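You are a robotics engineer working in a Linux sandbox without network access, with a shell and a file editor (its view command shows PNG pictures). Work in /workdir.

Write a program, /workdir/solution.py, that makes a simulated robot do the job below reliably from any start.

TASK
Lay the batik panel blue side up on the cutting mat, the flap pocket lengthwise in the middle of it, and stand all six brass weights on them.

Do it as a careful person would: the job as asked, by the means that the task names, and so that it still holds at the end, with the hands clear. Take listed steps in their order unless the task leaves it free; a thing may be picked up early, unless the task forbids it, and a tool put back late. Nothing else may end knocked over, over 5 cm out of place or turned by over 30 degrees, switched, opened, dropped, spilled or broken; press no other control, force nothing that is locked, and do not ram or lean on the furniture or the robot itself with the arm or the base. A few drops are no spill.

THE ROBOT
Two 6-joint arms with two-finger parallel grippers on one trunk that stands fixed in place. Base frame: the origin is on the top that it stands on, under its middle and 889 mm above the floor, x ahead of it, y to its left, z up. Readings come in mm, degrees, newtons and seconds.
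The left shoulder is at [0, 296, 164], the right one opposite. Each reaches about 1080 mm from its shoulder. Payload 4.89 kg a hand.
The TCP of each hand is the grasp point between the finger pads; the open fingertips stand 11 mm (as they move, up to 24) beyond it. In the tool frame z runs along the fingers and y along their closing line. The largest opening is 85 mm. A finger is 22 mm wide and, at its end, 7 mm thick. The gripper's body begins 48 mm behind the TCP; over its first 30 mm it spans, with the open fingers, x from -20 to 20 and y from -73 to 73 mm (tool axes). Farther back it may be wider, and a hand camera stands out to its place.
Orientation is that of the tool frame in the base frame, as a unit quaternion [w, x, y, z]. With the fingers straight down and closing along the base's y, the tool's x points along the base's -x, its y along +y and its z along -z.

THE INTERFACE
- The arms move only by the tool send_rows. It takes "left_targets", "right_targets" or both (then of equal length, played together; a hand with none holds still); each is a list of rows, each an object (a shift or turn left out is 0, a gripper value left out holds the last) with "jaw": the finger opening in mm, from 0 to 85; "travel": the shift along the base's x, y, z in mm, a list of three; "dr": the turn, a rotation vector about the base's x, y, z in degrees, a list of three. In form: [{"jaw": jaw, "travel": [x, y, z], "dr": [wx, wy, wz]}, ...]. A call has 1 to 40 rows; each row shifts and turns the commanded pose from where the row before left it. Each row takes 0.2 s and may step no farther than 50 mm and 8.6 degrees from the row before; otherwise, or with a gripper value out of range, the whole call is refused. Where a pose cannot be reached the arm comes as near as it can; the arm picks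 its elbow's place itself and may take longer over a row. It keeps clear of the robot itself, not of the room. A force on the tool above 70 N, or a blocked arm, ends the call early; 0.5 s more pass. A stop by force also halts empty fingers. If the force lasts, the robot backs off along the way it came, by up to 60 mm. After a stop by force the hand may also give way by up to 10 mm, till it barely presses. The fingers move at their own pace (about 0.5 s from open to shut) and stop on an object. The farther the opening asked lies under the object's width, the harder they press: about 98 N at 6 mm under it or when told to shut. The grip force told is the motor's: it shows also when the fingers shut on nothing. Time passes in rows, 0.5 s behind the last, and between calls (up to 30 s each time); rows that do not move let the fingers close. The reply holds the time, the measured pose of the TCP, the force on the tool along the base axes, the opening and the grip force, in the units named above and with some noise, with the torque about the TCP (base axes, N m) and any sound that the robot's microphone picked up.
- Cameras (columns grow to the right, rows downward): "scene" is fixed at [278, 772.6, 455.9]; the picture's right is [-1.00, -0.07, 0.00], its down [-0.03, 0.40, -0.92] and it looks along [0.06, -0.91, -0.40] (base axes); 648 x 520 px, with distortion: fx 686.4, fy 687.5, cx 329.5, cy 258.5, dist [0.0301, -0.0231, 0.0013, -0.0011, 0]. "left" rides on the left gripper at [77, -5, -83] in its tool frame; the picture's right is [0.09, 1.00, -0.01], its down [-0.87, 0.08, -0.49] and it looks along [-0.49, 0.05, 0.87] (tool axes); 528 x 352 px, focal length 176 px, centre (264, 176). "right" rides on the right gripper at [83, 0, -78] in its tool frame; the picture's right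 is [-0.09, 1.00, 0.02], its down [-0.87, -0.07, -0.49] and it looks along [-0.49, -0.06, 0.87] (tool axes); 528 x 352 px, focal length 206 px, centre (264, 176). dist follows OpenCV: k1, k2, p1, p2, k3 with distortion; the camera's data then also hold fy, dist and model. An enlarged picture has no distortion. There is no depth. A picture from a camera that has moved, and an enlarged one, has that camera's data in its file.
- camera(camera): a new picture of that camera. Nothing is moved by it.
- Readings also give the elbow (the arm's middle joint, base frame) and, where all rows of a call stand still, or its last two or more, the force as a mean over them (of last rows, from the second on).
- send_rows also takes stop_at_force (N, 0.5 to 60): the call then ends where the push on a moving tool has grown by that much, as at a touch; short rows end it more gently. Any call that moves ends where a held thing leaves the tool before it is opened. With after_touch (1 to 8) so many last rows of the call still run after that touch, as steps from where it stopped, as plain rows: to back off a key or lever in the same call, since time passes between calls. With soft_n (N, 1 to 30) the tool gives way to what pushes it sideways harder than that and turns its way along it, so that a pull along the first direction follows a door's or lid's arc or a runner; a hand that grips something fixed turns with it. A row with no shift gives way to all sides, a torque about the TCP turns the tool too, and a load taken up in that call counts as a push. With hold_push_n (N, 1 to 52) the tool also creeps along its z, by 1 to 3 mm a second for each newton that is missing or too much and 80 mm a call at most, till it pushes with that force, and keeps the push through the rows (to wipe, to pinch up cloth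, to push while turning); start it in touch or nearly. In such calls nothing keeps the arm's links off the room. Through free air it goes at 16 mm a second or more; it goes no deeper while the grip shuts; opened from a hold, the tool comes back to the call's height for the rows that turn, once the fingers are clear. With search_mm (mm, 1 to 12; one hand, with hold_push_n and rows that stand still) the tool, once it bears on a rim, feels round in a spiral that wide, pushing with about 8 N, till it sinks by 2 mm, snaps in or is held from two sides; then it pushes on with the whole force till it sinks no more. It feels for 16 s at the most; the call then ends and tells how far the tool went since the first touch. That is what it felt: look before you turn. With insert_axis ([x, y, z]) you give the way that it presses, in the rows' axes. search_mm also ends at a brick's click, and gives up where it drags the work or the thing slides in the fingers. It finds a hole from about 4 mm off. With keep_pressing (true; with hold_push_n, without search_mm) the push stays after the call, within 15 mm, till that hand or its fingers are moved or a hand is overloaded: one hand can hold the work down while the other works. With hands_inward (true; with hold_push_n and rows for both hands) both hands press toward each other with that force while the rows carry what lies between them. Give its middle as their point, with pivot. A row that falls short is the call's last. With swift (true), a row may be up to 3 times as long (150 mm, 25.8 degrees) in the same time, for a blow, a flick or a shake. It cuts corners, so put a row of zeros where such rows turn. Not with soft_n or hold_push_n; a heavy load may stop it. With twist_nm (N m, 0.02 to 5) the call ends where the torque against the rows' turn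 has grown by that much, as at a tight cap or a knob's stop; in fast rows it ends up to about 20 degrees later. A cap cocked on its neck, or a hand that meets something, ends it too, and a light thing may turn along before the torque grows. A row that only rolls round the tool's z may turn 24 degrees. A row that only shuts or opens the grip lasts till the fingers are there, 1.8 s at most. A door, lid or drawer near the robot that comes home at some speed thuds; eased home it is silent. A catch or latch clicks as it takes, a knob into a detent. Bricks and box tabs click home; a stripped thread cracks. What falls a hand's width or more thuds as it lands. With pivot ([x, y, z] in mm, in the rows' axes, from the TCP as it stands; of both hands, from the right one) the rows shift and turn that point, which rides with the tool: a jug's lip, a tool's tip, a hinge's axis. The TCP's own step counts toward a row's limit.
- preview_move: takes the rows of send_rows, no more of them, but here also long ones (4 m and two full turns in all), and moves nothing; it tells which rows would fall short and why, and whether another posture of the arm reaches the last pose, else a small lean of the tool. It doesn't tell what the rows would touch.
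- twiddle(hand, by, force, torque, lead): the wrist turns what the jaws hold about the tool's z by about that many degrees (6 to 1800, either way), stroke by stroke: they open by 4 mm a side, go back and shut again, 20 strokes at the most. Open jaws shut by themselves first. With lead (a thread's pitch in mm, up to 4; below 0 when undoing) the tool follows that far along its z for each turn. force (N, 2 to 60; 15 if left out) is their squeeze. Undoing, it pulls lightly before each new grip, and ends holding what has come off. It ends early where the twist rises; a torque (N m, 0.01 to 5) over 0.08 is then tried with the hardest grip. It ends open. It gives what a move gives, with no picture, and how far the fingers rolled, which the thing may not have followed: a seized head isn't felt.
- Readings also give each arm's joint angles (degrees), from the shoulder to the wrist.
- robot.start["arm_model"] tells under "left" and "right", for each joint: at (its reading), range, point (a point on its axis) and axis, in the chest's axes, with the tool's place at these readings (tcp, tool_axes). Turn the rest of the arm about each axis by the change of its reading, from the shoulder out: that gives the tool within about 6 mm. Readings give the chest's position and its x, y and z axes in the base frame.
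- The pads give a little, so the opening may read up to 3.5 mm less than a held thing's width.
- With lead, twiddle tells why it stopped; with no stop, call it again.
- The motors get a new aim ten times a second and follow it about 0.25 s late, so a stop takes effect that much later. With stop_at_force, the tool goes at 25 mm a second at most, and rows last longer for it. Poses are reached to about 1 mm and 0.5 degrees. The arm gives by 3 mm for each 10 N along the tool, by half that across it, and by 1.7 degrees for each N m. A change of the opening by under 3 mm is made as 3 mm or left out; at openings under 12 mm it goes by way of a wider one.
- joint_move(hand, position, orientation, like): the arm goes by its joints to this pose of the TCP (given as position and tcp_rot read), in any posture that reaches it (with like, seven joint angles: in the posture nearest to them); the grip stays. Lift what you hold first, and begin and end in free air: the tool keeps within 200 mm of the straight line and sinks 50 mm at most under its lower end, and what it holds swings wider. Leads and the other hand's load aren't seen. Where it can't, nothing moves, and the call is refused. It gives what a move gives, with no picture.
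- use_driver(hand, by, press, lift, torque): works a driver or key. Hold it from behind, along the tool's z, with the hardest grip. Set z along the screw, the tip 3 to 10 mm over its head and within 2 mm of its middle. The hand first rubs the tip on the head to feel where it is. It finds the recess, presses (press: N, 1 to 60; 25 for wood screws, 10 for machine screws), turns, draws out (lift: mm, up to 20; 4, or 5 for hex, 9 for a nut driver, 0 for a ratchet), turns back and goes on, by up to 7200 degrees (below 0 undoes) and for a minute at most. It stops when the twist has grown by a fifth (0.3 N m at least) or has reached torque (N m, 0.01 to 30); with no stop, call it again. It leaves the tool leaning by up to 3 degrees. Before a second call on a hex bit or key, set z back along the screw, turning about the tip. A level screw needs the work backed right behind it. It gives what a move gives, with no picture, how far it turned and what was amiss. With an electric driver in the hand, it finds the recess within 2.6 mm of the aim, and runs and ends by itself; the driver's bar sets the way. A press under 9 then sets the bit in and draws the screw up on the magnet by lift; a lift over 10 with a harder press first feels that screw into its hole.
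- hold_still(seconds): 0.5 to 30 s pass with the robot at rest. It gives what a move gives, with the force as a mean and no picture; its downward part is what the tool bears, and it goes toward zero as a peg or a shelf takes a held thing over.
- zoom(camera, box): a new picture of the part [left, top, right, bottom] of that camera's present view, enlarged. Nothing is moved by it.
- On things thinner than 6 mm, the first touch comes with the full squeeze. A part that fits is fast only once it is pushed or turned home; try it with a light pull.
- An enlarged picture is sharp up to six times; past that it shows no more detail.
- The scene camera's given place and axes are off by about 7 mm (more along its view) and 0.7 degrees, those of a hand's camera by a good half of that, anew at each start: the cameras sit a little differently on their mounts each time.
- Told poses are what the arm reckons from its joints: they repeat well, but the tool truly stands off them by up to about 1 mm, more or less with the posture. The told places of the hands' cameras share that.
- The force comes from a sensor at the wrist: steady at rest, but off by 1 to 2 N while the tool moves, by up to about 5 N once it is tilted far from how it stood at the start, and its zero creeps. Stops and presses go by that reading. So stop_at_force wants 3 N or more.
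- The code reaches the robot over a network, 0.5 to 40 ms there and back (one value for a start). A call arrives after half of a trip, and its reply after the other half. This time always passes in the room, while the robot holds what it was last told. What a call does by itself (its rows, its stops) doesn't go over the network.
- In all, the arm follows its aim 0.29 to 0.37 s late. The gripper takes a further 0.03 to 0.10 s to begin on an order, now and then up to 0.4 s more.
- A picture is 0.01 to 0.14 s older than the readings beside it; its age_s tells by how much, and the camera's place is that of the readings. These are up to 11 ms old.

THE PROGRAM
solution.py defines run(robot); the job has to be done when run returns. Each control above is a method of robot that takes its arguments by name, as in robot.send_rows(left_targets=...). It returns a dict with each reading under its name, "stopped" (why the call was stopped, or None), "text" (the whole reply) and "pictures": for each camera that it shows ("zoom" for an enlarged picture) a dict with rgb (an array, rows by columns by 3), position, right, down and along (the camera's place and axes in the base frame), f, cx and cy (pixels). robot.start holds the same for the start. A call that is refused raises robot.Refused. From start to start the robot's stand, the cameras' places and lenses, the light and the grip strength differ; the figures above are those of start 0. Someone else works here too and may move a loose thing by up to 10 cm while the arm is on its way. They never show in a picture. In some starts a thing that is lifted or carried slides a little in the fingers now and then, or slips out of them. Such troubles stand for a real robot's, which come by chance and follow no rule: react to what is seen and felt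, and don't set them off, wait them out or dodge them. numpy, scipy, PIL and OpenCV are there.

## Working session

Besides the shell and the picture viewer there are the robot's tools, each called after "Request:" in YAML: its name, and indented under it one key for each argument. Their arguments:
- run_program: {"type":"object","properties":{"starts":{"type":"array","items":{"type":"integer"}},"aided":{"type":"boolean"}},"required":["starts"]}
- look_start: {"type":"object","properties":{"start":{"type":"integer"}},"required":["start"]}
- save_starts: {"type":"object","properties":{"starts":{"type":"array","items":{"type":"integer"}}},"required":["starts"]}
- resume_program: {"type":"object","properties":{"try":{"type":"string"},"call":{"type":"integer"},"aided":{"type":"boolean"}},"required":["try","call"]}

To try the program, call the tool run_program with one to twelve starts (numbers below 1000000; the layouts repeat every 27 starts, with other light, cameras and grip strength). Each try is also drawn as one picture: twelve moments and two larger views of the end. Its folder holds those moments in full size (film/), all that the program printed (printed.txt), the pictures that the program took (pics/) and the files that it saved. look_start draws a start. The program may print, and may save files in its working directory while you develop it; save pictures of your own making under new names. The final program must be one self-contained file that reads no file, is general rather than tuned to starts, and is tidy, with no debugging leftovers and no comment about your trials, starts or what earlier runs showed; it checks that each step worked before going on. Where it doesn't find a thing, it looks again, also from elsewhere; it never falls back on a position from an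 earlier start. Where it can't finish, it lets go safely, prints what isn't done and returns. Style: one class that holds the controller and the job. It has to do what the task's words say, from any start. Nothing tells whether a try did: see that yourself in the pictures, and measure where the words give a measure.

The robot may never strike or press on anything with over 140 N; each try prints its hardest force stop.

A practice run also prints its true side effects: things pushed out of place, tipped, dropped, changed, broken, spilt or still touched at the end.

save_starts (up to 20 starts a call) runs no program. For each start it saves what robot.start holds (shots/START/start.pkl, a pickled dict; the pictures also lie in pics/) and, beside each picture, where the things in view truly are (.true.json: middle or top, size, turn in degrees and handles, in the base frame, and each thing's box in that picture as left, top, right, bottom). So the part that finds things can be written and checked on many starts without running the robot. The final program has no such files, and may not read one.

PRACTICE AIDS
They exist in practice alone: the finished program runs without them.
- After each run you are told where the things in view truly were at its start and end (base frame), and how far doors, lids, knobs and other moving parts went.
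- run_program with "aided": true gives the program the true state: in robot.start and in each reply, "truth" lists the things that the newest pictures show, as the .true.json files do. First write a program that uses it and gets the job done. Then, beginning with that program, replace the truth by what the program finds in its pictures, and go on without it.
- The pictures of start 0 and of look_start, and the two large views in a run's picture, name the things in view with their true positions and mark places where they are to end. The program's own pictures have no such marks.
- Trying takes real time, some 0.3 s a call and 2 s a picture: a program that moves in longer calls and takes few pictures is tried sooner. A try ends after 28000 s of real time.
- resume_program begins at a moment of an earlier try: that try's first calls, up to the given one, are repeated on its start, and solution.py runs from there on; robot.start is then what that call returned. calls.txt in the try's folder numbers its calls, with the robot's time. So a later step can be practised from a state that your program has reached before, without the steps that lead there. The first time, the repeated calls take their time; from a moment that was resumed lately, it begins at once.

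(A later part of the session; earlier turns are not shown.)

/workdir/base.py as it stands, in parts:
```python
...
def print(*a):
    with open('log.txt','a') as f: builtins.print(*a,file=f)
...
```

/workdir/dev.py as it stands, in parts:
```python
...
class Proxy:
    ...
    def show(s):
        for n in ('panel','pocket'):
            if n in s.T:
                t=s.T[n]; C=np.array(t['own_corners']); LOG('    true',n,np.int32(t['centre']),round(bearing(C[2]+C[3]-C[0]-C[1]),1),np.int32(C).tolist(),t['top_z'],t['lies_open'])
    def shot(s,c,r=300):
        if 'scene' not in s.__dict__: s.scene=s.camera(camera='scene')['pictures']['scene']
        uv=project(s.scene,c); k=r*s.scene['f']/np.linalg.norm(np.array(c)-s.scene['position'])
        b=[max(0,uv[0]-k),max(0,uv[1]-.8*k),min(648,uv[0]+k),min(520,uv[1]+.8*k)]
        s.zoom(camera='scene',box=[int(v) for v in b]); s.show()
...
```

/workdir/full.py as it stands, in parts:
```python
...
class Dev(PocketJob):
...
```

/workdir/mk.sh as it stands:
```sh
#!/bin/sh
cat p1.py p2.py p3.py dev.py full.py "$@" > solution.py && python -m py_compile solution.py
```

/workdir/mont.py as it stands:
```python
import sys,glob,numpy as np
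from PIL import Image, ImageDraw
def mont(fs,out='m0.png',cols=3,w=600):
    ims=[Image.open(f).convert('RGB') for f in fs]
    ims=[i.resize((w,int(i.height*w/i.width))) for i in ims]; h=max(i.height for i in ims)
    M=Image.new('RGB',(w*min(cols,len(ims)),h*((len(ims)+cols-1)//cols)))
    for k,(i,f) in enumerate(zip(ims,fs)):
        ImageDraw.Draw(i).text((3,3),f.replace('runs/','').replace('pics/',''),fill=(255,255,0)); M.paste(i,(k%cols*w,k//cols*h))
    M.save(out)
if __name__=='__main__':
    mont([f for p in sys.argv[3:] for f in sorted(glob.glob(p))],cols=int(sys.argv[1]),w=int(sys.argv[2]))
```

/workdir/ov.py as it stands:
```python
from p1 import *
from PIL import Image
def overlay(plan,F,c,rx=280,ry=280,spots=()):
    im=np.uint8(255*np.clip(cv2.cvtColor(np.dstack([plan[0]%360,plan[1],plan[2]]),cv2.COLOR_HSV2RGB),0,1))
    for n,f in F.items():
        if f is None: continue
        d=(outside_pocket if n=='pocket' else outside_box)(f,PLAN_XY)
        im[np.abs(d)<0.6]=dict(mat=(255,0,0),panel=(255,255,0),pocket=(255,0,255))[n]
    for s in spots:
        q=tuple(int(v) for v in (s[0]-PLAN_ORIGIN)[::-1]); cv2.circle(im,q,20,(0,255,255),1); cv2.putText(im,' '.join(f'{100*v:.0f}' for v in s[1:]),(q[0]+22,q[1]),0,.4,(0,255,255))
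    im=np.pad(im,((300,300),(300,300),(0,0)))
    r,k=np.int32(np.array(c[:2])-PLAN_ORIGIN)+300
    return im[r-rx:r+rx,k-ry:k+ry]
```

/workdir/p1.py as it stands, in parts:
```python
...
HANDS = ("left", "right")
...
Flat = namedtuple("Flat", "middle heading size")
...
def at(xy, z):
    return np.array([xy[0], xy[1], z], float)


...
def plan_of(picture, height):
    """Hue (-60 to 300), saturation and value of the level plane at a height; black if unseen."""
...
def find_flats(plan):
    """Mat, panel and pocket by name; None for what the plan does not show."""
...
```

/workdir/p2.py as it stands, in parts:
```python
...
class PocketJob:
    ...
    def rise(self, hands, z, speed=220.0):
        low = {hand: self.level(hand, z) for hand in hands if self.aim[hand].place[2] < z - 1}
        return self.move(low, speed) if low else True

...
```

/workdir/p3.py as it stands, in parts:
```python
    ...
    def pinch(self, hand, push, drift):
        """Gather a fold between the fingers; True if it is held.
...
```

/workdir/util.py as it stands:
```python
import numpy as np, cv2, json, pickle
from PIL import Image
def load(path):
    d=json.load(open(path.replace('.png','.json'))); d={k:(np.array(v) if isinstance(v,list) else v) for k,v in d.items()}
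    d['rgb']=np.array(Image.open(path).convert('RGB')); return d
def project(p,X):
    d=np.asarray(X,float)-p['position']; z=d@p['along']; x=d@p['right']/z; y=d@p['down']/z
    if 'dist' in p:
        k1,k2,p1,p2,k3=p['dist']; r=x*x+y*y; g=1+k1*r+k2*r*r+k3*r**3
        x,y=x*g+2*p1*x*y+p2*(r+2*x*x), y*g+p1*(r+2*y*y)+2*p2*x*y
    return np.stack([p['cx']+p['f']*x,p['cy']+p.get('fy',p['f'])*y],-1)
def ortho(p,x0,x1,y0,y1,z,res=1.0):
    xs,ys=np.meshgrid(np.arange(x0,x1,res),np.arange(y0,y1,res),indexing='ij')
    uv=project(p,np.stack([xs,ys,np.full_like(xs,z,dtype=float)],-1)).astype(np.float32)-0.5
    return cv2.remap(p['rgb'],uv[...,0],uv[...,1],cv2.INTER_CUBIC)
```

Request:
run_program:
  starts: [7,6,9,11]
  aided: true

```text
start 7: the program ran to its end; ended at 272 s after 181 calls; force stops 0; side effects: none; picture: runs/019_start7/film.png
truly, at the start (base frame, mm): batik panel middle [439.0, 176.0, -3.0], its own corners [[293.0, 331.0, -3.0], [251.0, 62.0, -3.0], [592.0, 24.0, -3.0], [630.0, 285.0, -3.0]], 100% lying open; flap pocket middle [391.0, 188.0, 0.0], its own corners [[304.0, 366.0, -3.0], [198.0, 231.0, -3.0], [438.0, 24.0, -1.0], [562.0, 179.0, 0.0]], 100% lying open; brass pattern weight middle [170.0, -364.0, 14.0], turned -178.0 degrees; brass pattern weight middle [223.0, -368.0, 14.0], turned -95.0 degrees; brass pattern weight middle [276.0, -373.0, 14.0], turned -95.0 degrees; brass pattern weight middle [328.0, -378.0, 14.0], turned -95.0 degrees; brass pattern weight middle [381.0, -382.0, 14.0], turned -95.0 degrees; brass pattern weight middle [434.0, -387.0, 14.0], turned -95.0 degrees; green cutting mat middle [370.0, -158.0, -2.0], turned -94.0 degrees; small spray bottle middle [333.0, -596.0, 108.0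], turned 112.0 degrees; wooden weight tray middle [302.0, -375.0, 0.0], turned -95.0 degrees
truly, at the end (base frame, mm): batik panel middle [380.0, -163.0, 1.0], its own corners [[223.0, -19.0, 1.0], [204.0, -285.0, 4.0], [544.0, -302.0, 4.0], [562.0, -41.0, 1.0]], 100% lying open; flap pocket middle [389.0, -158.0, 5.0], its own corners [[221.0, -56.0, 3.0], [204.0, -226.0, 7.0], [518.0, -270.0, 7.0], [538.0, -74.0, 4.0]], 100% lying open; brass pattern weight middle [234.0, -266.0, 16.0], turned -179.0 degrees; brass pattern weight middle [245.0, -46.0, 18.0], turned -94.0 degrees; brass pattern weight middle [353.0, -207.0, 19.0], turned -93.0 degrees; brass pattern weight middle [362.0, -103.0, 19.0], turned -94.0 degrees; brass pattern weight middle [480.0, -217.0, 19.0], turned -93.0 degrees; brass pattern weight middle [489.0, -115.0, 19.0], turned -94.0 degrees; green cutting mat middle [370.0, -158.0, -2.0], turned -94.0 degrees; wooden weight tray middle [302.0, -375.0, 1.0], turned -95.0 degrees; small spray bottle middle [333.0, -596.0, 108.0], turned 112.0 degrees
truly, parts that move: iron heat dial turns from 0 (shut) to 270 (open) degrees: 270 at the start, 270 to 270 on the way, 270 at the end
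Done: the panel lies on the mat, the pocket on it, and six weights on them.

start 6: the program ran to its end; ended at 269 s after 175 calls; force stops 0; side effects: none; picture: runs/019_start6/film.png
truly, at the start (base frame, mm): batik panel middle [431.0, 341.0, 0.0], its own corners [[269.0, 479.0, 0.0], [257.0, 207.0, 0.0], [600.0, 207.0, 0.0], [609.0, 470.0, 0.0]], 100% lying open; flap pocket middle [382.0, 347.0, 3.0], its own corners [[276.0, 515.0, 0.0], [185.0, 369.0, 0.0], [447.0, 189.0, 2.0], [553.0, 358.0, 3.0]], 100% lying open; brass pattern weight middle [224.0, -225.0, 17.0], turned 92.0 degrees; brass pattern weight middle [277.0, -224.0, 17.0], turned -89.0 degrees; brass pattern weight middle [330.0, -223.0, 17.0], turned -89.0 degrees; brass pattern weight middle [383.0, -221.0, 17.0], turned -89.0 degrees; brass pattern weight middle [435.0, -220.0, 17.0], turned -89.0 degrees; brass pattern weight middle [488.0, -219.0, 17.0], turned -89.0 degrees; green cutting mat middle [398.0, 11.0, 1.0], turned -88.0 degrees; small spray bottle middle [414.0, -425.0, 111.0], turned 162.0 degrees; wooden weight tray middle [356.0, -222.0, 4.0], turned -89.0 degrees
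truly, at the end (base frame, mm): batik panel middle [408.0, 7.0, 4.0], its own corners [[239.0, 137.0, 4.0], [247.0, -131.0, 4.0], [582.0, -117.0, 6.0], [578.0, 143.0, 4.0]], 100% lying open; flap pocket middle [418.0, 7.0, 8.0], its own corners [[236.0, 84.0, 6.0], [245.0, -87.0, 9.0], [561.0, -85.0, 11.0], [552.0, 112.0, 7.0]], 100% lying open; brass pattern weight middle [272.0, -106.0, 21.0], turned 92.0 degrees; brass pattern weight middle [265.0, 110.0, 20.0], turned -87.0 degrees; brass pattern weight middle [391.0, -45.0, 22.0], turned -87.0 degrees; brass pattern weight middle [386.0, 59.0, 22.0], turned -87.0 degrees; brass pattern weight middle [518.0, -38.0, 22.0], turned -87.0 degrees; brass pattern weight middle [513.0, 65.0, 22.0], turned -87.0 degrees; green cutting mat middle [398.0, 11.0, 1.0], turned -88.0 degrees; wooden weight tray middle [356.0, -222.0, 4.0], turned -89.0 degrees; small spray bottle middle [414.0, -425.0, 111.0], turned 162.0 degrees
Done: the panel lies on the mat, the pocket on it, and six weights on them.

start 9: the program ran to its end; ended at 271 s after 176 calls; force stops 0; side effects: none; picture: runs/019_start9/film.png
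truly, at the start (base frame, mm): batik panel middle [486.0, 229.0, -6.0], its own corners [[353.0, 395.0, -6.0], [290.0, 131.0, -6.0], [627.0, 65.0, -6.0], [685.0, 322.0, -6.0]], 100% lying open; flap pocket middle [439.0, 245.0, -2.0], its own corners [[367.0, 429.0, -6.0], [251.0, 303.0, -6.0], [473.0, 77.0, -4.0], [609.0, 222.0, -2.0]], 100% lying open; brass pattern weight middle [175.0, -287.0, 11.0], turned -104.0 degrees; brass pattern weight middle [227.0, -296.0, 11.0], turned -100.0 degrees; brass pattern weight middle [279.0, -305.0, 11.0], turned -100.0 degrees; brass pattern weight middle [332.0, -314.0, 11.0], turned -100.0 degrees; brass pattern weight middle [384.0, -323.0, 11.0], turned -100.0 degrees; brass pattern weight middle [436.0, -332.0, 11.0], turned -100.0 degrees; green cutting mat middle [388.0, -84.0, -5.0], turned -100.0 degrees; small spray bottle middle [307.0, -522.0, 105.0], turned -26.0 degrees; wooden weight tray middle [305.0, -310.0, -2.0], turned -100.0 degrees
truly, at the end (base frame, mm): batik panel middle [431.0, -77.0, 0.0], its own corners [[229.0, -8.0, -2.0], [328.0, -244.0, -6.0], [634.0, -144.0, 12.0], [548.0, 102.0, -6.0]], 100% lying open; flap pocket middle [379.0, -87.0, 3.0], its own corners [[217.0, 27.0, -1.0], [190.0, -142.0, -2.0], [499.0, -208.0, 0.0], [532.0, -12.0, 2.0]], 100% lying open; brass pattern weight middle [175.0, -287.0, 11.0], turned -104.0 degrees; brass pattern weight middle [227.0, -296.0, 11.0], turned -100.0 degrees; brass pattern weight middle [279.0, -305.0, 11.0], turned -100.0 degrees; brass pattern weight middle [332.0, -314.0, 11.0], turned -100.0 degrees; brass pattern weight middle [384.0, -323.0, 11.0], turned -100.0 degrees; brass pattern weight middle [436.0, -332.0, 11.0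], turned -100.0 degrees; green cutting mat middle [388.0, -84.0, -5.0], turned -100.0 degrees; wooden weight tray middle [305.0, -310.0, -2.0], turned -100.0 degrees; small spray bottle middle [307.0, -522.0, 105.0], turned -26.0 degrees
Not done: laying panel and pocket; standing the weights on them (the cloth would not come to lie in its place).

start 11: the program ran to its end; ended at 253 s after 175 calls; force stops 0; side effects: none; picture: runs/019_start11/film.png
truly, at the start (base frame, mm): batik panel middle [451.0, 240.0, -5.0], its own corners [[273.0, 357.0, -5.0], [294.0, 86.0, -5.0], [635.0, 128.0, -5.0], [611.0, 390.0, -5.0]], 100% lying open; flap pocket middle [401.0, 240.0, -1.0], its own corners [[276.0, 394.0, -5.0], [204.0, 238.0, -5.0], [486.0, 92.0, -3.0], [570.0, 272.0, -1.0]], 100% lying open; brass pattern weight middle [314.0, -347.0, 12.0], turned 91.0 degrees; brass pattern weight middle [367.0, -340.0, 12.0], turned -82.0 degrees; brass pattern weight middle [419.0, -332.0, 12.0], turned -82.0 degrees; brass pattern weight middle [471.0, -324.0, 12.0], turned -82.0 degrees; brass pattern weight middle [524.0, -317.0, 12.0], turned -82.0 degrees; brass pattern weight middle [576.0, -309.0, 12.0], turned -82.0 degrees; green cutting mat middle [453.0, -105.0, -4.0], turned -82.0 degrees; wooden weight tray middle [445.0, -328.0, -1.0], turned -82.0 degrees; small spray bottle middle [212.0, -531.0, 106.0], turned -34.0 degrees
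truly, at the end (base frame, mm): batik panel middle [462.0, -106.0, -1.0], its own corners [[278.0, 3.0, -1.0], [314.0, -265.0, 0.0], [651.0, -208.0, 1.0], [614.0, 50.0, -1.0]], 100% lying open; flap pocket middle [469.0, -99.0, 3.0], its own corners [[282.0, -36.0, 1.0], [304.0, -206.0, 3.0], [619.0, -179.0, 6.0], [594.0, 16.0, 2.0]], 100% lying open; brass pattern weight middle [338.0, -234.0, 15.0], turned 91.0 degrees; brass pattern weight middle [304.0, -22.0, 16.0], turned -82.0 degrees; brass pattern weight middle [446.0, -153.0, 18.0], turned -82.0 degrees; brass pattern weight middle [432.0, -54.0, 18.0], turned -82.0 degrees; brass pattern weight middle [572.0, -137.0, 18.0], turned -81.0 degrees; brass pattern weight middle [558.0, -36.0, 18.0], turned -83.0 degrees; green cutting mat middle [453.0, -105.0, -4.0], turned -82.0 degrees; wooden weight tray middle [445.0, -328.0, -1.0], turned -82.0 degrees
truly, parts that move: iron heat dial turns from 0 (shut) to 270 (open) degrees: 270 at the start, 270 to 270 on the way, 270 at the end
Done: the panel lies on the mat, the pocket on it, and six weights on them.
```

```bash
cd /workdir; for d in runs/019_start*; do echo $d; cat $d/printed.txt | tail -5; grep -hE "^@|limit|out of reach|left the|sound|heard" $d/log.txt | cut -c1-330; done
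```

```text
runs/019_start11
Done: the panel lies on the mat, the pocket on it, and six weights on them.
@ pull_panel 0
@ moved? False
@ pinch right True 2.9 18.2
@ pinch left True 3.1 26.1
@ shift_pocket 0
@ moved? False
@ pinch right True 7.2 21.1
@ pinch left True 4.3 24.7
#86 t150.1 (1) l [440.6, -275.3, 276.3] F[0.7, -0.1, -0.3] g85.2/0  left hand out of reach, approached as far as the arm can: row 2 (row 2: joint 3 at its end (1 is at the shoulder); short by 4.0 mm and 0.0 degrees)
@ weights [[314, -347], [367, -339], [419, -332], [472, -324], [524, -316], [577, -309]] true [(314, -347, 12, 0), (367, -340, 12, 0), (419, -332, 12, 0), (471, -324, 12, 0), (524, -317, 12, 0), (576, -309, 12, 0)]
@ move_weight [ 367. -339.] [305.8 -21.1] True [-90.  -0.]
@ move_weight [ 472. -324.] [432.2 -51.6] True [-90.  -0.]
@ move_weight [ 577. -309.] [558.5 -35.6] True [-90.  -0.]
@ move_weight [ 419. -332.] [ 445.1 -154.2] True [-90.   0.]
@ move_weight [ 524. -316.] [ 571.4 -138.3] True [-90.   0.]
@ move_weight [ 314. -347.] [ 338.  -234.7] True [-90.   0.]
@ weights [[303, -20], [337, -235], [432, -52], [446, -153], [561, -34], [575, -137]] true [(338, -234, 15, 0), (304, -22, 16, 4), (446, -153, 18, 1), (432, -54, 18, 1), (572, -137, 18, 2), (558, -36, 18, 1)]
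@ VERDICT overhang -16.0 pocket [8.  5.8] -1.6 open 1.0 1.0 tops 6.0 15.0 W [(-142, -107, 3, 0), (-143, 107, 4, 4), (-22, -44, 6, 1), (-21, 55, 6, 1), (103, -47, 6, 2), (105, 54, 6, 1)]
runs/019_start6
Done: the panel lies on the mat, the pocket on it, and six weights on them.
@ pull_panel 0
@ moved? False
@ pinch right True 2.3 34.2
@ pinch left True 2.3 30.5
@ shift_pocket 0
@ moved? False
@ pinch right True 6.9 55.7
@ pinch left True 3.9 81.3
@ weights [[277, -221], [331, -218], [224, -226], [383, -222], [436, -221], [488, -220]] true [(224, -225, 17, 0), (277, -224, 17, 0), (330, -223, 17, 0), (383, -221, 17, 0), (435, -220, 17, 0), (488, -219, 17, 0)]
@ move_weight [ 277. -221.] [265.1 109. ] True [-90.   0.]
@ move_weight [ 488. -220.] [513.1  64.3] True [-90.  -0.]
@ move_weight [ 383. -222.] [385.7  58.2] True [-90.   0.]
@ move_weight [ 436. -221.] [518.1 -39.9] True [-90.   0.]
@ move_weight [ 331. -218.] [390.7 -46.1] True [-90.   0.]
@ move_weight [ 224. -226.] [ 271.4 -105.7] True [-90.   0.]
@ weights [[263, 111], [270, -110], [386, 60], [391, -47], [515, 65], [520, -40]] true [(272, -106, 21, 4), (265, 110, 20, 4), (391, -45, 22, 1), (386, 59, 22, 2), (518, -38, 22, 1), (513, 65, 22, 2)]
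@ VERDICT overhang -18.0 pocket [10.  -0.3] 1.0 open 1.0 1.0 tops 6.0 15.0 W [(-139, -108, 4, 4), (-139, 107, 3, 4), (-18, -51, 5, 1), (-20, 52, 5, 2), (108, -48, 5, 1), (106, 54, 5, 2)]
runs/019_start7
Done: the panel lies on the mat, the pocket on it, and six weights on them.
@ pull_panel 0
@ moved? False
@ pinch right True 2.3 29.4
@ pinch left True 3.2 30.3
#47 t87.6 (1) r [442.4, -388.1, 428.2] F[-0.1, -0.1, -0.3] g60.1/0  right hand out of reach, approached as far as the arm can: row 4 (row 4: the arm would meet the other arm; short by 21.0 mm and 4.0 degrees)
@ shift_pocket 0
@ moved? False
@ pinch right True 6.4 75.3
@ pinch left True 4.0 91.4
#87 t163.1 (1) l [327.7, -315.9, 282.5] F[1.0, 1.1, 0.0] g85.2/0  left hand out of reach, approached as far as the arm can: row 2 (row 2: joint 3 at its end (1 is at the shoulder); short by 23.0 mm and 0.0 degrees)
@ weights [[171, -366], [223, -370], [276, -374], [328, -379], [381, -383], [434, -387]] true [(170, -364, 14, 0), (223, -368, 14, 0), (276, -373, 14, 0), (328, -378, 14, 0), (381, -382, 14, 0), (434, -387, 14, 0)]
@ move_weight [ 223. -370.] [244.1 -49.5] True [-90.   0.]
@ move_weight [ 434. -387.] [ 488.9 -116.3] True [-90.   0.]
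@ move_weight [ 328. -379.] [ 361.7 -105.1] True [-90.   0.]
@ move_weight [ 381. -383.] [ 479.9 -219.9] True [-90.  -0.]
@ move_weight [ 276. -374.] [ 352.6 -208.8] True [-90.  -0.]
@ move_weight [ 171. -366.] [ 233.6 -265.9] True [-160.  -15.]
@ weights [[234, -268], [241, -44], [352, -209], [361, -102], [482, -218], [491, -112]] true [(234, -266, 16, 0), (245, -46, 18, 5), (353, -207, 19, 1), (362, -103, 19, 2), (480, -217, 19, 1), (489, -115, 19, 2)]
@ VERDICT overhang -17.0 pocket [8.7 5.5] -2.3 open 1.0 1.0 tops 8.0 15.0 W [(-139, -111, 2, 0), (-141, 109, 4, 5), (-24, -45, 5, 1), (-21, 58, 5, 2), (102, -48, 5, 1), (106, 54, 5, 2)]
runs/019_start9
Not done: laying panel and pocket; standing the weights on them (the cloth would not come to lie in its place).
@ pull_panel 0
@ moved? False
@ pinch right True 2.7 28.9
@ pinch left True 2.7 82.1
@ shift_pocket 0
@ moved? False
@ pinch right True 3.1 53.4
@ pinch left True 6.3 54.1
@ pull_panel 0
#82 t147.1 (2) r [462.8, -348.0, 368.8] F[0.0, -0.5, 0.0] g45.1/0  right hand out of reach, approached as far as the arm can: row 5 (row 5: the arm would meet the other arm; short by 42.0 mm and 6.0 degrees)
#83 t147.9 (1) l [342.0, -218.4, 127.2] F[-1.2, 1.1, 1.7] g44.7/0 r [463.4, -347.4, 366.9] F[0.0, -0.4, 0.1] g45.1/0  right hand out of reach, approached as far as the arm can: row 1 (row 1: the arm would meet the other arm; short by 27.0 mm and 3.0 degrees)
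#84 t148.7 (1) l [342.4, -218.3, 133.3] F[-1.4, 1.9, 0.8] g44.7/0  left hand out of reach, approached as far as the arm can: row 1 (row 1: the arm would meet the other arm; short by 31.0 mm and 0.0 degrees)
@ pull_panel 1
#94 t163.4 (1) r [462.0, -346.9, 367.3] F[-0.1, -0.8, 0.1] g45.1/0  right hand out of reach, approached as far as the arm can: row 5 (row 5: the arm would meet the other arm; short by 40.0 mm and 6.0 degrees)
#95 t164.3 (1) l [333.0, -220.5, 127.5] F[-1.4, 1.6, 0.9] g44.7/0 r [461.8, -347.2, 367.4] F[-0.4, -0.7, 0.0] g45.1/0  right hand out of reach, approached as far as the arm can: row 1 (row 1: the arm would meet the other arm; short by 29.0 mm and 3.0 degrees)
#96 t165.1 (1) l [333.1, -220.3, 131.5] F[-1.2, 2.0, 0.8] g44.7/0  left hand out of reach, approached as far as the arm can: row 1 (row 1: the arm would meet the other arm; short by 32.0 mm and 0.0 degrees)
@ pull_panel 2
#106 t180.0 (1) r [462.0, -343.4, 365.2] F[-0.2, -0.7, 0.0] g45.1/0  right hand out of reach, approached as far as the arm can: row 5 (row 5: the arm would meet the other arm; short by 39.0 mm and 5.0 degrees)
#107 t180.8 (1) l [335.2, -215.5, 128.0] F[-1.9, 1.4, 1.6] g44.7/0 r [461.9, -343.6, 365.3] F[-0.3, -0.8, -0.2] g45.1/0  right hand out of reach, approached as far as the arm can: row 1 (row 1: the arm would meet the other arm; short by 29.0 mm and 3.0 degrees)
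#108 t181.7 (1) l [334.8, -215.7, 133.5] F[-1.8, 1.5, 0.9] g44.7/0  left hand out of reach, approached as far as the arm can: row 1 (row 1: the arm would meet the other arm; short by 30.0 mm and 0.0 degrees)
@ pull_panel 3
#118 t196.5 (2) r [461.4, -343.4, 364.9] F[0.3, -1.0, 0.0] g45.1/0  right hand out of reach, approached as far as the arm can: row 5 (row 5: the arm would meet the other arm; short by 39.0 mm and 5.0 degrees)
#119 t197.3 (1) l [336.8, -214.1, 127.9] F[-0.8, 1.6, 0.4] g44.7/0 r [461.3, -343.7, 365.1] F[0.1, -0.7, -0.1] g45.1/0  right hand out of reach, approached as far as the arm can: row 1 (row 1: the arm would meet the other arm; short by 29.0 mm and 3.0 degrees)
#120 t198.1 (1) l [336.7, -213.8, 134.0] F[-1.5, 2.2, 0.9] g44.7/0  left hand out of reach, approached as far as the arm can: row 1 (row 1: the arm would meet the other arm; short by 30.0 mm and 0.0 degrees)
@ pull_panel 3
#130 t212.9 (1) r [463.0, -341.3, 364.9] F[-0.1, -0.9, 0.2] g45.1/0  right hand out of reach, approached as far as the arm can: row 5 (row 5: the arm would meet the other arm; short by 36.0 mm and 5.0 degrees)
#131 t213.8 (1) l [335.9, -212.6, 126.9] F[-1.1, 2.4, 1.6] g44.7/0 r [463.0, -341.5, 365.0] F[0.1, -0.8, -0.2] g45.1/0  right hand out of reach, approached as far as the arm can: row 1 (row 1: the arm would meet the other arm; short by 28.0 mm and 3.0 degrees)
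#132 t214.6 (1) l [335.8, -212.5, 134.4] F[-0.7, 1.5, 0.7] g44.7/0  left hand out of reach, approached as far as the arm can: row 1 (row 1: the arm would meet the other arm; short by 29.0 mm and 0.0 degrees)
@ pull_panel 3
#142 t229.4 (1) r [462.5, -342.5, 364.3] F[-0.1, -0.4, 0.2] g45.1/0  right hand out of reach, approached as far as the arm can: row 5 (row 5: the arm would meet the other arm; short by 38.0 mm and 5.0 degrees)
#143 t230.2 (1) l [336.8, -214.5, 127.3] F[-1.2, 1.3, 0.8] g44.7/0 r [462.4, -342.7, 364.4] F[0.0, -0.1, 0.4] g45.1/0  right hand out of reach, approached as far as the arm can: row 1 (row 1: the arm would meet the other arm; short by 29.0 mm and 3.0 degrees)
#144 t231.0 (1) l [336.6, -214.4, 133.5] F[-1.6, 1.2, 0.2] g44.7/0  left hand out of reach, approached as far as the arm can: row 1 (row 1: the arm would meet the other arm; short by 30.0 mm and 0.0 degrees)
@ pull_panel 3
#154 t245.9 (2) r [462.6, -340.0, 363.8] F[0.1, -0.7, -0.1] g45.1/0  right hand out of reach, approached as far as the arm can: row 5 (row 5: the arm would meet the other arm; short by 36.0 mm and 5.0 degrees)
#155 t246.7 (1) l [334.9, -212.7, 125.9] F[-0.6, 1.3, 1.1] g44.7/0 r [462.5, -340.3, 364.0] F[0.1, -0.9, -0.1] g45.1/0  right hand out of reach, approached as far as the arm can: row 1 (row 1: the arm would meet the other arm; short by 28.0 mm and 3.0 degrees)
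#156 t247.5 (1) l [334.6, -212.8, 133.8] F[-1.1, 1.5, 0.5] g44.7/0  left hand out of reach, approached as far as the arm can: row 1 (row 1: the arm would meet the other arm; short by 29.0 mm and 0.0 degrees)
@ pull_panel 3
#166 t262.6 (2) r [462.6, -341.9, 364.2] F[0.0, -1.0, 0.0] g45.1/0  right hand out of reach, approached as far as the arm can: row 5 (row 5: the arm would meet the other arm; short by 36.0 mm and 5.0 degrees)
#167 t263.4 (1) l [337.8, -213.7, 126.7] F[-2.0, 1.1, 1.4] g44.7/0 r [463.4, -341.4, 363.3] F[-0.1, -1.0, 0.2] g45.1/0  right hand out of reach, approached as far as the arm can: row 1 (row 1: the arm would meet the other arm; short by 27.0 mm and 3.0 degrees)
#168 t264.2 (1) l [337.6, -213.8, 131.1] F[-1.4, 1.6, 0.5] g44.7/0  left hand out of reach, approached as far as the arm can: row 1 (row 1: the arm would meet the other arm; short by 32.0 mm and 0.0 degrees)
#169 t265.1 (1) l [337.6, -213.9, 131.0] F[-1.4, 1.4, 0.3] g44.7/0  left hand out of reach, approached as far as the arm can: row 1 (row 1: the arm would meet the other arm; short by 34.0 mm and 0.0 degrees)
@ VERDICT overhang 56.0 pocket [-52.5   7.1] -28.1 open 1.0 1.0 tops 20.0 17.0 W [(-309, -117, 0, 0), (-263, -142, 0, 0), (-216, -167, 0, 0), (-169, -193, 0, 0), (-122, -218, 0, 0), (-76, -243, 0, 0)]
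```

```bash
cd /workdir && sed -n '/@ shift_pocket/,/@ pull_panel/p' runs/019_start9/log.txt | head -32 | cut -c1-200; python - <<'EOF'
import glob
from mont import mont
fs=[]
for k in (-2,-1):
  for s in (7,6,11,9):
    z=sorted(glob.glob(f'runs/019_start{s}/pics/*zoom.png')); fs+=[z[k]]
mont(fs,cols=4,w=480)
EOF
```

```text
@ shift_pocket 0
#54 t93.7 (3) l [303.3, -32.0, 130.2] F[-0.3, 0.5, 1.1] g62.4/0 
#55 t96.1 (2) r [469.5, -182.4, 219.8] F[-0.2, -0.4, 0.2] g63.2/0 
#56 t97.9 (1) l [303.0, -31.4, 50.2] F[-1.2, 0.2, 0.4] g62.4/0 r [469.7, -183.2, 49.8] F[0.0, 0.1, 0.3] g62.8/0 
@ moved? False
#59 t98.9 (1) l [303.1, -31.6, 38.0] F[-0.7, 0.6, 0.9] g62.4/0 r [470.4, -183.3, 38.4] F[-0.3, 0.0, 0.1] g63.2/0 
#60 t101.2 (9) l [303.2, -31.8, 19.9] F[-1.2, 0.7, 2.9] g62.4/1 stop=4 row 9 (left hand): touch
#61 t103.6 (15) r [470.6, -183.2, 17.4] F[0.1, -0.2, 1.8] g63.2/0 stop=4 row 10 (right hand): touch
#62 t112.0 (83) r [471.2, -183.1, 23.3] F[-1.4, -0.1, 10.1] g8.4/1 hold=10 
#63 t113.6 (21) r [470.3, -183.7, 24.9] F[-1.1, 0.5, 1.3] g3.1/53 
@ pinch right True 3.1 53.4
#64 t117.4 (60) l [304.5, -32.4, 25.6] F[0.6, -1.9, 9.6] g10.1/6 hold=10 
#65 t119.2 (24) l [303.3, -32.1, 27.1] F[1.1, -0.3, 4.0] g6.3/54 
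@ pinch left True 6.3 54.1
#66 t121.4 (29) l [302.9, -32.6, 111.9] F[0.1, 0.5, -1.5] g6.3/54 r [468.9, -182.5, 112.1] F[0.2, -0.4, -0.5] g3.1/54 
#67 t123.4 (25) l [322.1, -75.2, 112.6] F[-0.4, 0.9, -0.1] g6.3/54 r [545.2, -117.0, 111.7] F[-0.1, -0.5, 0.1] g3.1/54 
#68 t125.4 (28) l [319.3, -74.9, 52.6] F[0.7, -0.5, 0.7] g6.3/54 r [548.7, -117.4, 52.5] F[-0.5, 0.2, 0.4] g3.1/54 
#69 t127.0 (21) l [319.4, -74.6, 31.5] F[0.9, -0.2, 2.1] g6.3/54 r [548.2, -117.3, 29.9] F[-0.3, 0.4, 0.4] g3.1/54 stop=6 
#70 t128.2 (9) l [319.2, -74.6, 31.2] F[0.1, 0.6, 0.5] g50.0/0 r [548.2, -117.3, 29.9] F[0.4, 0.2, 0.1] g50.0/0 
#71 t129.6 (2) l [318.7, -74.3, 80.9] F[0.0, -0.5, 0.1] g50.0/0 r [548.1, -117.2, 81.1] F[0.3, 0.6, -0.2] g50.0/0 
#72 t130.8 (1) l [319.0, -74.6, 200.3] F[0.1, -0.4, -0.1] g50.0/0 r [548.1, -117.3, 200.6] F[0.0, -0.3, 0.1] g50.0/0 
#73 t132.4 (1) r [547.8, -117.3, 400.2] F[0.0, -0.2, -0.3] g50.0/0 
#74 t134.8 (2) r [389.9, -470.0, 450.8] F[0.1, 0.3, -0.2] g50.0/0 
#75 t138.3 (3) l [409.3, -24.3, 369.2] F[-0.2, 0.7, -0.8] g84.8/0 
#78 t140.4 (1) l [388.3, -12.2, 369.3] F[0.4, -0.2, -0.1] g84.8/0 
    seen mat [385.9 -85.8] -10.9 [412.6 306.1] true centre local [1.8 2.2]
    seen panel [433.  -78.6] 19.6 [322.2 264. ] true centre local [-1.3  2.2]
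    seen pocket [338.  -78.9] -10.2 [387.  220.4] true centre local [41.8 -0.7]
    true panel [431 -77   0] 18.6 [[229, -8, -2], [328, -244, -6], [634, -144, 12], [548, 102, -6]] 17.0 1.0
    true pocket [379 -87   3] -9.6 [[217, 27, -1], [190, -142, -2], [499, -208, 0], [532, -12, 2]] 14.0 1.0
STATE 80 {'mat_top': -3.3000000000000007, 'mount_error': [-0.33, 7.18, -6.59, 0.13, -0.07, 0.23], 'mat': [[385.9, -85.8], -10.9, [412.6, 306.1]], 'panel': [[433.0, -78.6], 19.6, [322.2, 264.0]], 'pock
@ pull_panel 0
```

View /workdir/m0.png

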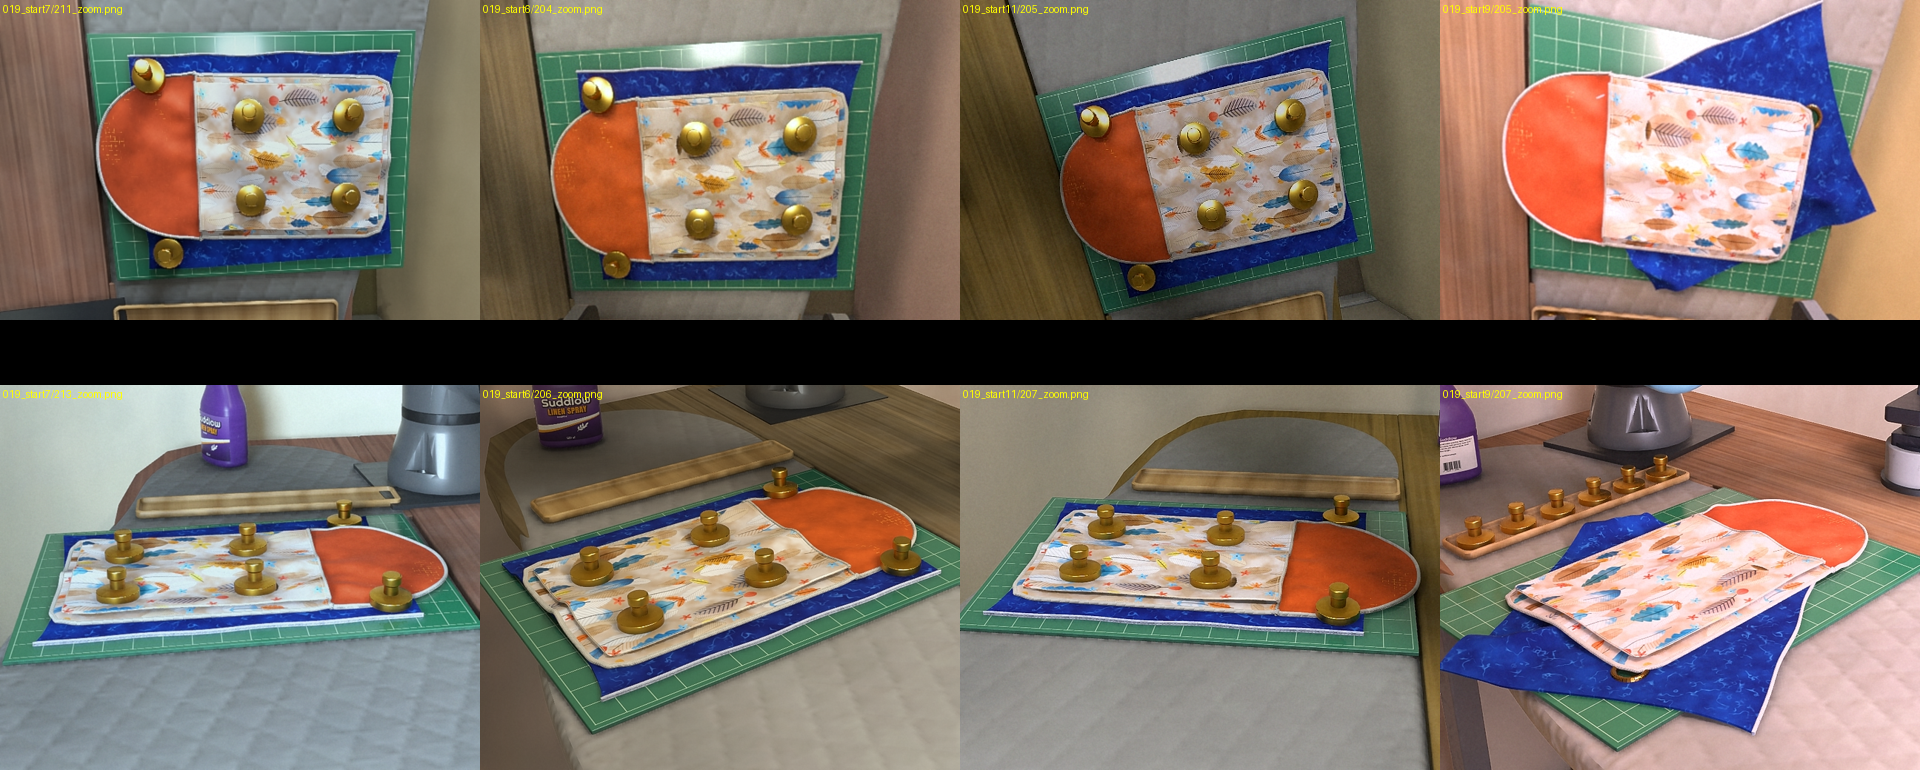

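```bash
cd /workdir && S=$(grep STATE runs/019_start9/log.txt | sed -n 2p | cut -d' ' -f3-) && cat > e10.py <<EOF
S=$S
def run(robot):
    R=Proxy(robot); R.start=dict(robot.start); R.start['pictures']=R.camera(camera='left')['pictures']
    j=Dev(R); j.mat_top=S['mat_top']; j.mount_error=np.array(S['mount_error'])
    for n in ('mat','panel','pocket'): setattr(j,n,Flat(np.array(S[n][0]),S[n][1],np.array(S[n][2])))
    c=at(j.mat.middle,0)
    def look(): R.camera(camera='left'); R.camera(camera='right'); R.shot(c,250)
    j.pinch('right',10,(0,0)); R.show(); j.pinch('left',10,(0,0)); look()
    j.rise(HANDS,55,60); look(); j.rise(HANDS,112,60); look()
EOF
./mk.sh e10.py
```

```text
(no output)
```

Request:
resume_program:
  try: "runs/019_start9"
  call: 61
  aided: true

```text
start 9: the program ran to its end; ended at 117 s after 17 calls; force stops 0; side effects: bag panel is still touched; pocket is still touched; picture: runs/020_start9/film.png
truly, at the start (base frame, mm): batik panel middle [486.0, 229.0, -6.0], its own corners [[353.0, 395.0, -6.0], [290.0, 131.0, -6.0], [627.0, 65.0, -6.0], [685.0, 322.0, -6.0]], 100% lying open; flap pocket middle [439.0, 245.0, -2.0], its own corners [[367.0, 429.0, -6.0], [251.0, 303.0, -6.0], [473.0, 77.0, -4.0], [609.0, 222.0, -2.0]], 100% lying open; brass pattern weight middle [175.0, -287.0, 11.0], turned -104.0 degrees; brass pattern weight middle [227.0, -296.0, 11.0], turned -100.0 degrees; brass pattern weight middle [279.0, -305.0, 11.0], turned -100.0 degrees; brass pattern weight middle [332.0, -314.0, 11.0], turned -100.0 degrees; brass pattern weight middle [384.0, -323.0, 11.0], turned -100.0 degrees; brass pattern weight middle [436.0, -332.0, 11.0], turned -100.0 degrees; green cutting mat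 middle [388.0, -84.0, -5.0], turned -100.0 degrees; small spray bottle middle [307.0, -522.0, 105.0], turned -26.0 degrees; wooden weight tray middle [305.0, -310.0, -2.0], turned -100.0 degrees
truly, at the end (base frame, mm): batik panel middle [389.0, -97.0, 50.0], its own corners [[246.0, 53.0, 43.0], [256.0, -135.0, -2.0], [514.0, -258.0, 101.0], [549.0, -44.0, -2.0]], 57% lying open; flap pocket middle [346.0, -73.0, 66.0], its own corners [[242.0, 74.0, 34.0], [186.0, -19.0, 30.0], [400.0, -216.0, 44.0], [492.0, -112.0, 37.0]], 64% lying open; brass pattern weight middle [175.0, -287.0, 11.0], turned -104.0 degrees; brass pattern weight middle [227.0, -296.0, 11.0], turned -100.0 degrees; brass pattern weight middle [279.0, -305.0, 11.0], turned -100.0 degrees; brass pattern weight middle [332.0, -314.0, 11.0], turned -100.0 degrees; brass pattern weight middle [384.0, -323.0, 11.0], turned -100.0 degrees; brass pattern weight middle [436.0, -332.0, 11.0], turned -100.0 degrees; green cutting mat middle [388.0, -84.0, -5.0], turned -100.0 degrees; wooden weight tray middle [305.0, -310.0, -2.0], turned -100.0 degrees; small spray bottle middle [307.0, -522.0, 105.0], turned -26.0 degrees
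```

```bash
cd /workdir; grep "true p" runs/019_start9/log.txt | sed -n 3,4p; cut -c1-200 runs/020_start9/log.txt; python - <<'EOF'
import glob
from mont import mont
z=[f for f in sorted(glob.glob('runs/020_start9/pics/*.png')) if 'scene' not in f][-9:]
mont(z,cols=3,w=520)
EOF
```

```text
    true panel [395 -86  -1] -11.4 [[259, 77, -2], [214, -180, -2], [538, -247, -1], [592, 11, -2]] 15.0 1.0
    true pocket [348 -72   2] -41.9 [[272, 111, -3], [158, -17, -5], [385, -239, 0], [518, -91, 2]] 9.0 1.0
#2 t107.4 (36) r [470.8, -183.2, 23.3] F[-0.2, 0.6, 8.8] g8.0/2 hold=10 
#3 t109.0 (17) r [470.0, -183.3, 24.7] F[-0.8, 0.8, 1.1] g3.1/59 
@ pinch right True 3.1 58.9
    true panel [396 -94   1] -16.3 [[266, 74, -2], [231, -185, -2], [506, -260, 19], [591, -26, -2]] 28.0 0.91
    true pocket [348 -73   5] -42.4 [[274, 111, -3], [159, -16, -5], [385, -238, -1], [516, -95, 1]] 23.0 1.0
#4 t112.9 (39) l [304.3, -32.8, 25.5] F[1.1, 1.0, 10.6] g9.2/12 hold=10 
#5 t114.5 (16) l [303.0, -31.6, 28.1] F[0.5, 0.4, 2.5] g6.1/74 
@ pinch left True 6.1 73.7
    true panel [393 -92   2] -17.1 [[265, 71, -2], [235, -167, -2], [508, -260, 18], [577, -16, -2]] 28.0 0.84
    true pocket [345 -71  10] -40.8 [[264, 96, -2], [173, -27, 4], [379, -231, 2], [508, -89, 3]] 38.0 0.95
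#10 t115.7 (12) l [302.8, -31.8, 55.1] F[-0.1, -0.1, 0.0] g6.1/74 r [470.4, -182.9, 54.6] F[0.0, 0.0, -0.3] g3.1/59 
    true panel [392 -93  13] -17.1 [[255, 64, 2], [240, -162, -2], [511, -258, 44], [571, -21, -2]] 56.0 0.77
    true pocket [345 -72  22] -40.1 [[250, 89, 3], [179, -23, -5], [387, -226, 6], [504, -97, 5]] 63.0 0.87
#14 t117.3 (14) l [303.0, -31.4, 112.3] F[-0.1, 0.5, -0.6] g6.1/74 r [469.9, -183.6, 112.1] F[-0.1, -0.1, -0.6] g3.1/59 
    true panel [389 -97  50] -21.4 [[246, 53, 43], [256, -135, -2], [514, -258, 101], [549, -44, -2]] 114.0 0.57
    true pocket [346 -73  66] -39.5 [[242, 74, 34], [186, -19, 30], [400, -216, 44], [492, -112, 37]] 118.0 0.64
```

View /workdir/m0.png

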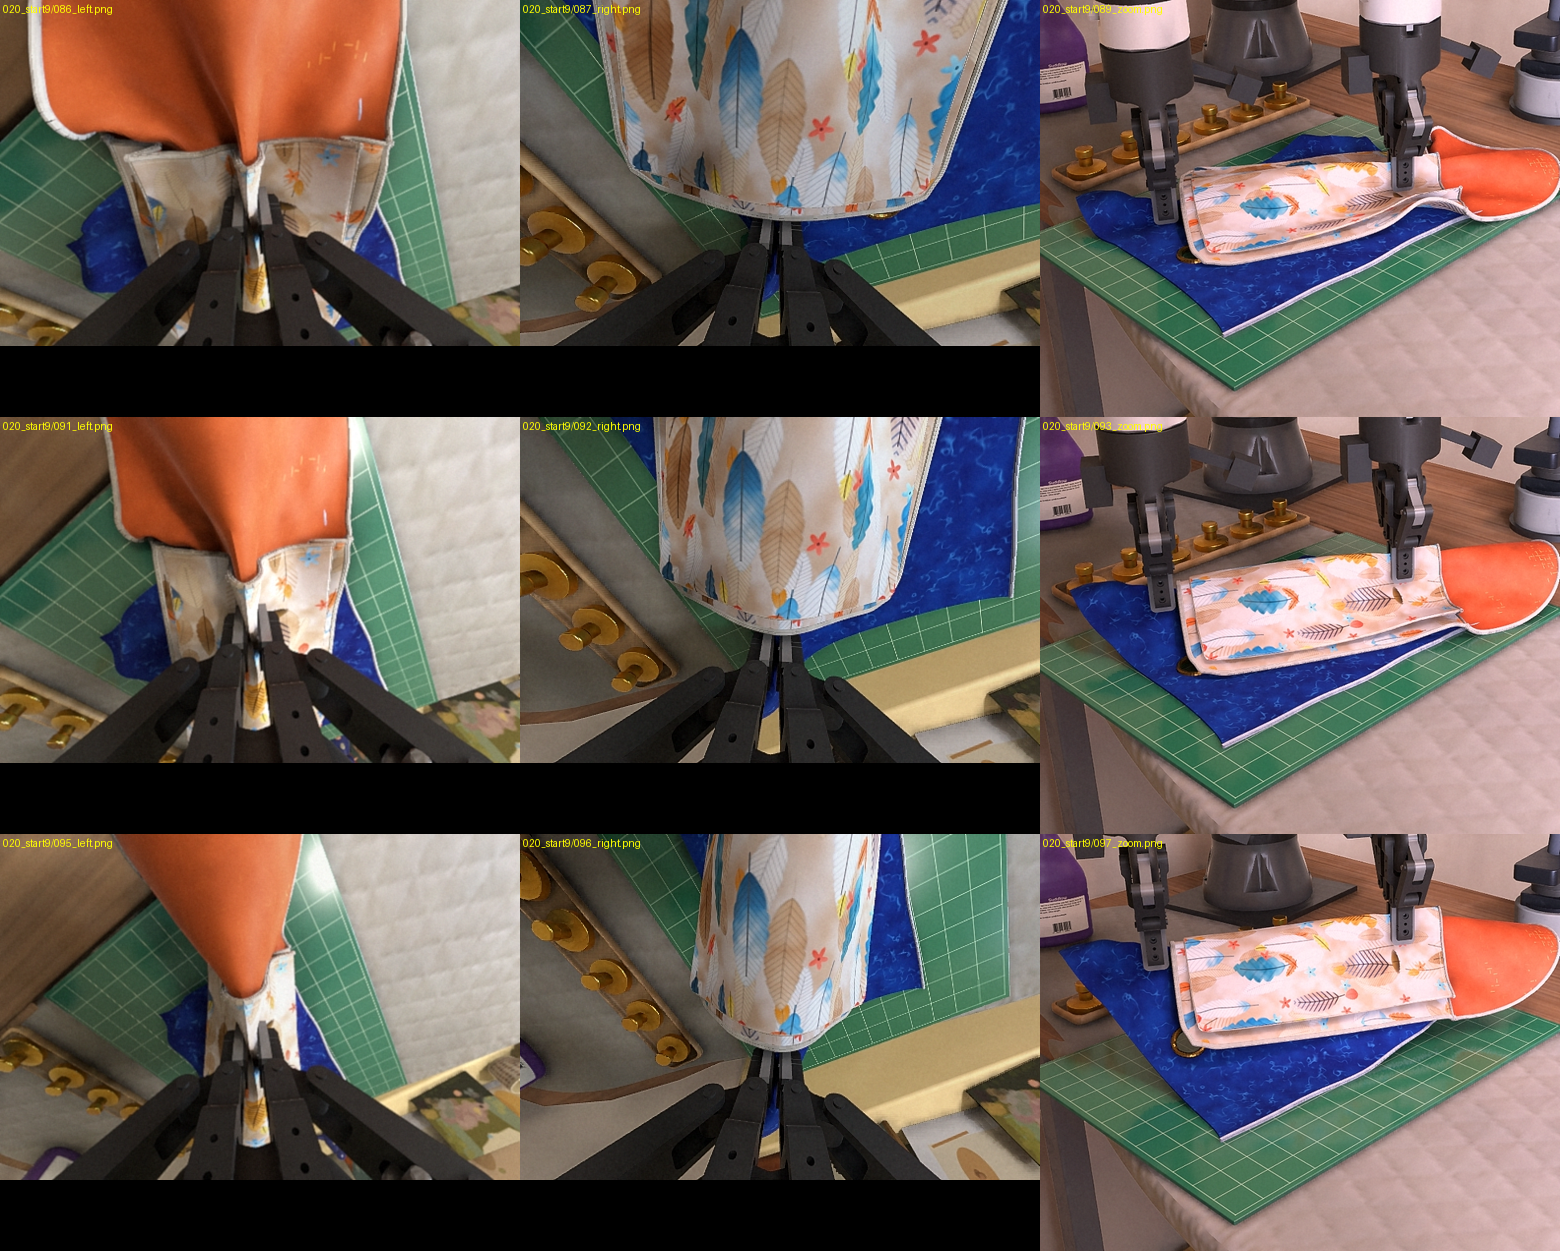

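```bash
cd /workdir && grep -h "seen pocket" runs/019_start*/log.txt | head -14; cat > t1.py <<'EOF'
import glob,sys
from ov import *
from util import load
ims=[]
for s,top in ((9,-3.3),(7,0)):
  z=sorted(glob.glob(f'runs/019_start{s}/pics/*zoom.png'))
  for f in z[4:8]:
    plan=plan_of(load(f),top); F=find_flats(plan)
    print(f,F['pocket'])
    if F['pocket'] and s==9: ims.append(overlay(plan,F,F['pocket'].middle,260,230))
Image.fromarray(np.hstack(ims)).save('m0.png')
EOF
python t1.py
```

```text
    seen pocket [368.1 257. ] -25.2 [390.4 215. ] true centre local [37.  -1.4]
    seen pocket [377.8 -89.8] -23.2 [392. 217.] true centre local [36.1  0.1]
    seen pocket [ 430.7 -103.9] 7.2 [397.8 215.6] true centre local [38.6  0.1]
    seen pocket [351.5 366.8] -31.9 [390.5 216.8] true centre local [36.4 -0.7]
    seen pocket [327.2  32.3] -30.1 [392.9 218.5] true centre local [35.8 -0.4]
    seen pocket [380.3   5.7] 2.7 [398.4 217.4] true centre local [37.7 -0.5]
    seen pocket [360.9 210.2] -38.1 [390.7 216.1] true centre local [37.3  1.1]
    seen pocket [ 303.4 -128.3] -35.9 [392.4 218.3] true centre local [36.4  2. ]
    seen pocket [ 349.2 -156.3] -5.0 [399.1 216.7] true centre local [39.8  1.7]
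    seen pocket [412.5 269.6] -43.5 [397.2 218.4] true centre local [36.2  0.4]
    seen pocket [333.6 -60.6] -41.9 [434.4 220.6] true centre local [18.3  1.1]
    seen pocket [338.  -78.9] -10.2 [387.  220.4] true centre local [41.8 -0.7]
    seen pocket [340.8 -79.4] -10.2 [395.6 220.4] true centre local [38.9 -0.7]
    seen pocket [340.6 -79.6] -10.2 [395.7 220.4] true centre local [39.1 -0.5]
runs/019_start9/pics/029_zoom.png Flat(middle=array([418.85624914, 266.58408241]), heading=np.float64(-43.30386593634569), size=array([392.44859709, 215.58838287]))
runs/019_start9/pics/064_zoom.png Flat(middle=array([333.06437578, -56.40545587]), heading=np.float64(-42.028413120222034), size=array([411.21426257, 217.94451149]))
runs/019_start9/pics/067_zoom.png Flat(middle=array([339.28325634, -62.63973545]), heading=np.float64(-41.68838461733796), size=array([427.47547222, 217.73024384]))
runs/019_start9/pics/097_zoom.png Flat(middle=array([347.3286434 , -81.80274136]), heading=np.float64(-9.995870592545915), size=array([390.98849851, 217.59485169]))
runs/019_start7/pics/029_zoom.png Flat(middle=array([360.62612199, 201.8333386 ]), heading=np.float64(-37.755216043249035), size=array([393.35449781, 217.66292193]))
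runs/019_start7/pics/064_zoom.png Flat(middle=array([ 302.59157299, -136.48197241]), heading=np.float64(-35.620870651175856), size=array([394.84561123, 220.22043799]))
runs/019_start7/pics/068_zoom.png Flat(middle=array([ 303.15955279, -136.6742276 ]), heading=np.float64(-35.57417103650418), size=array([395.11148651, 220.08177568]))
runs/019_start7/pics/099_zoom.png Flat(middle=array([ 348.59567204, -164.15205566]), heading=np.float64(-4.618235892582778), size=array([402.1530744 , 218.18062934]))
```

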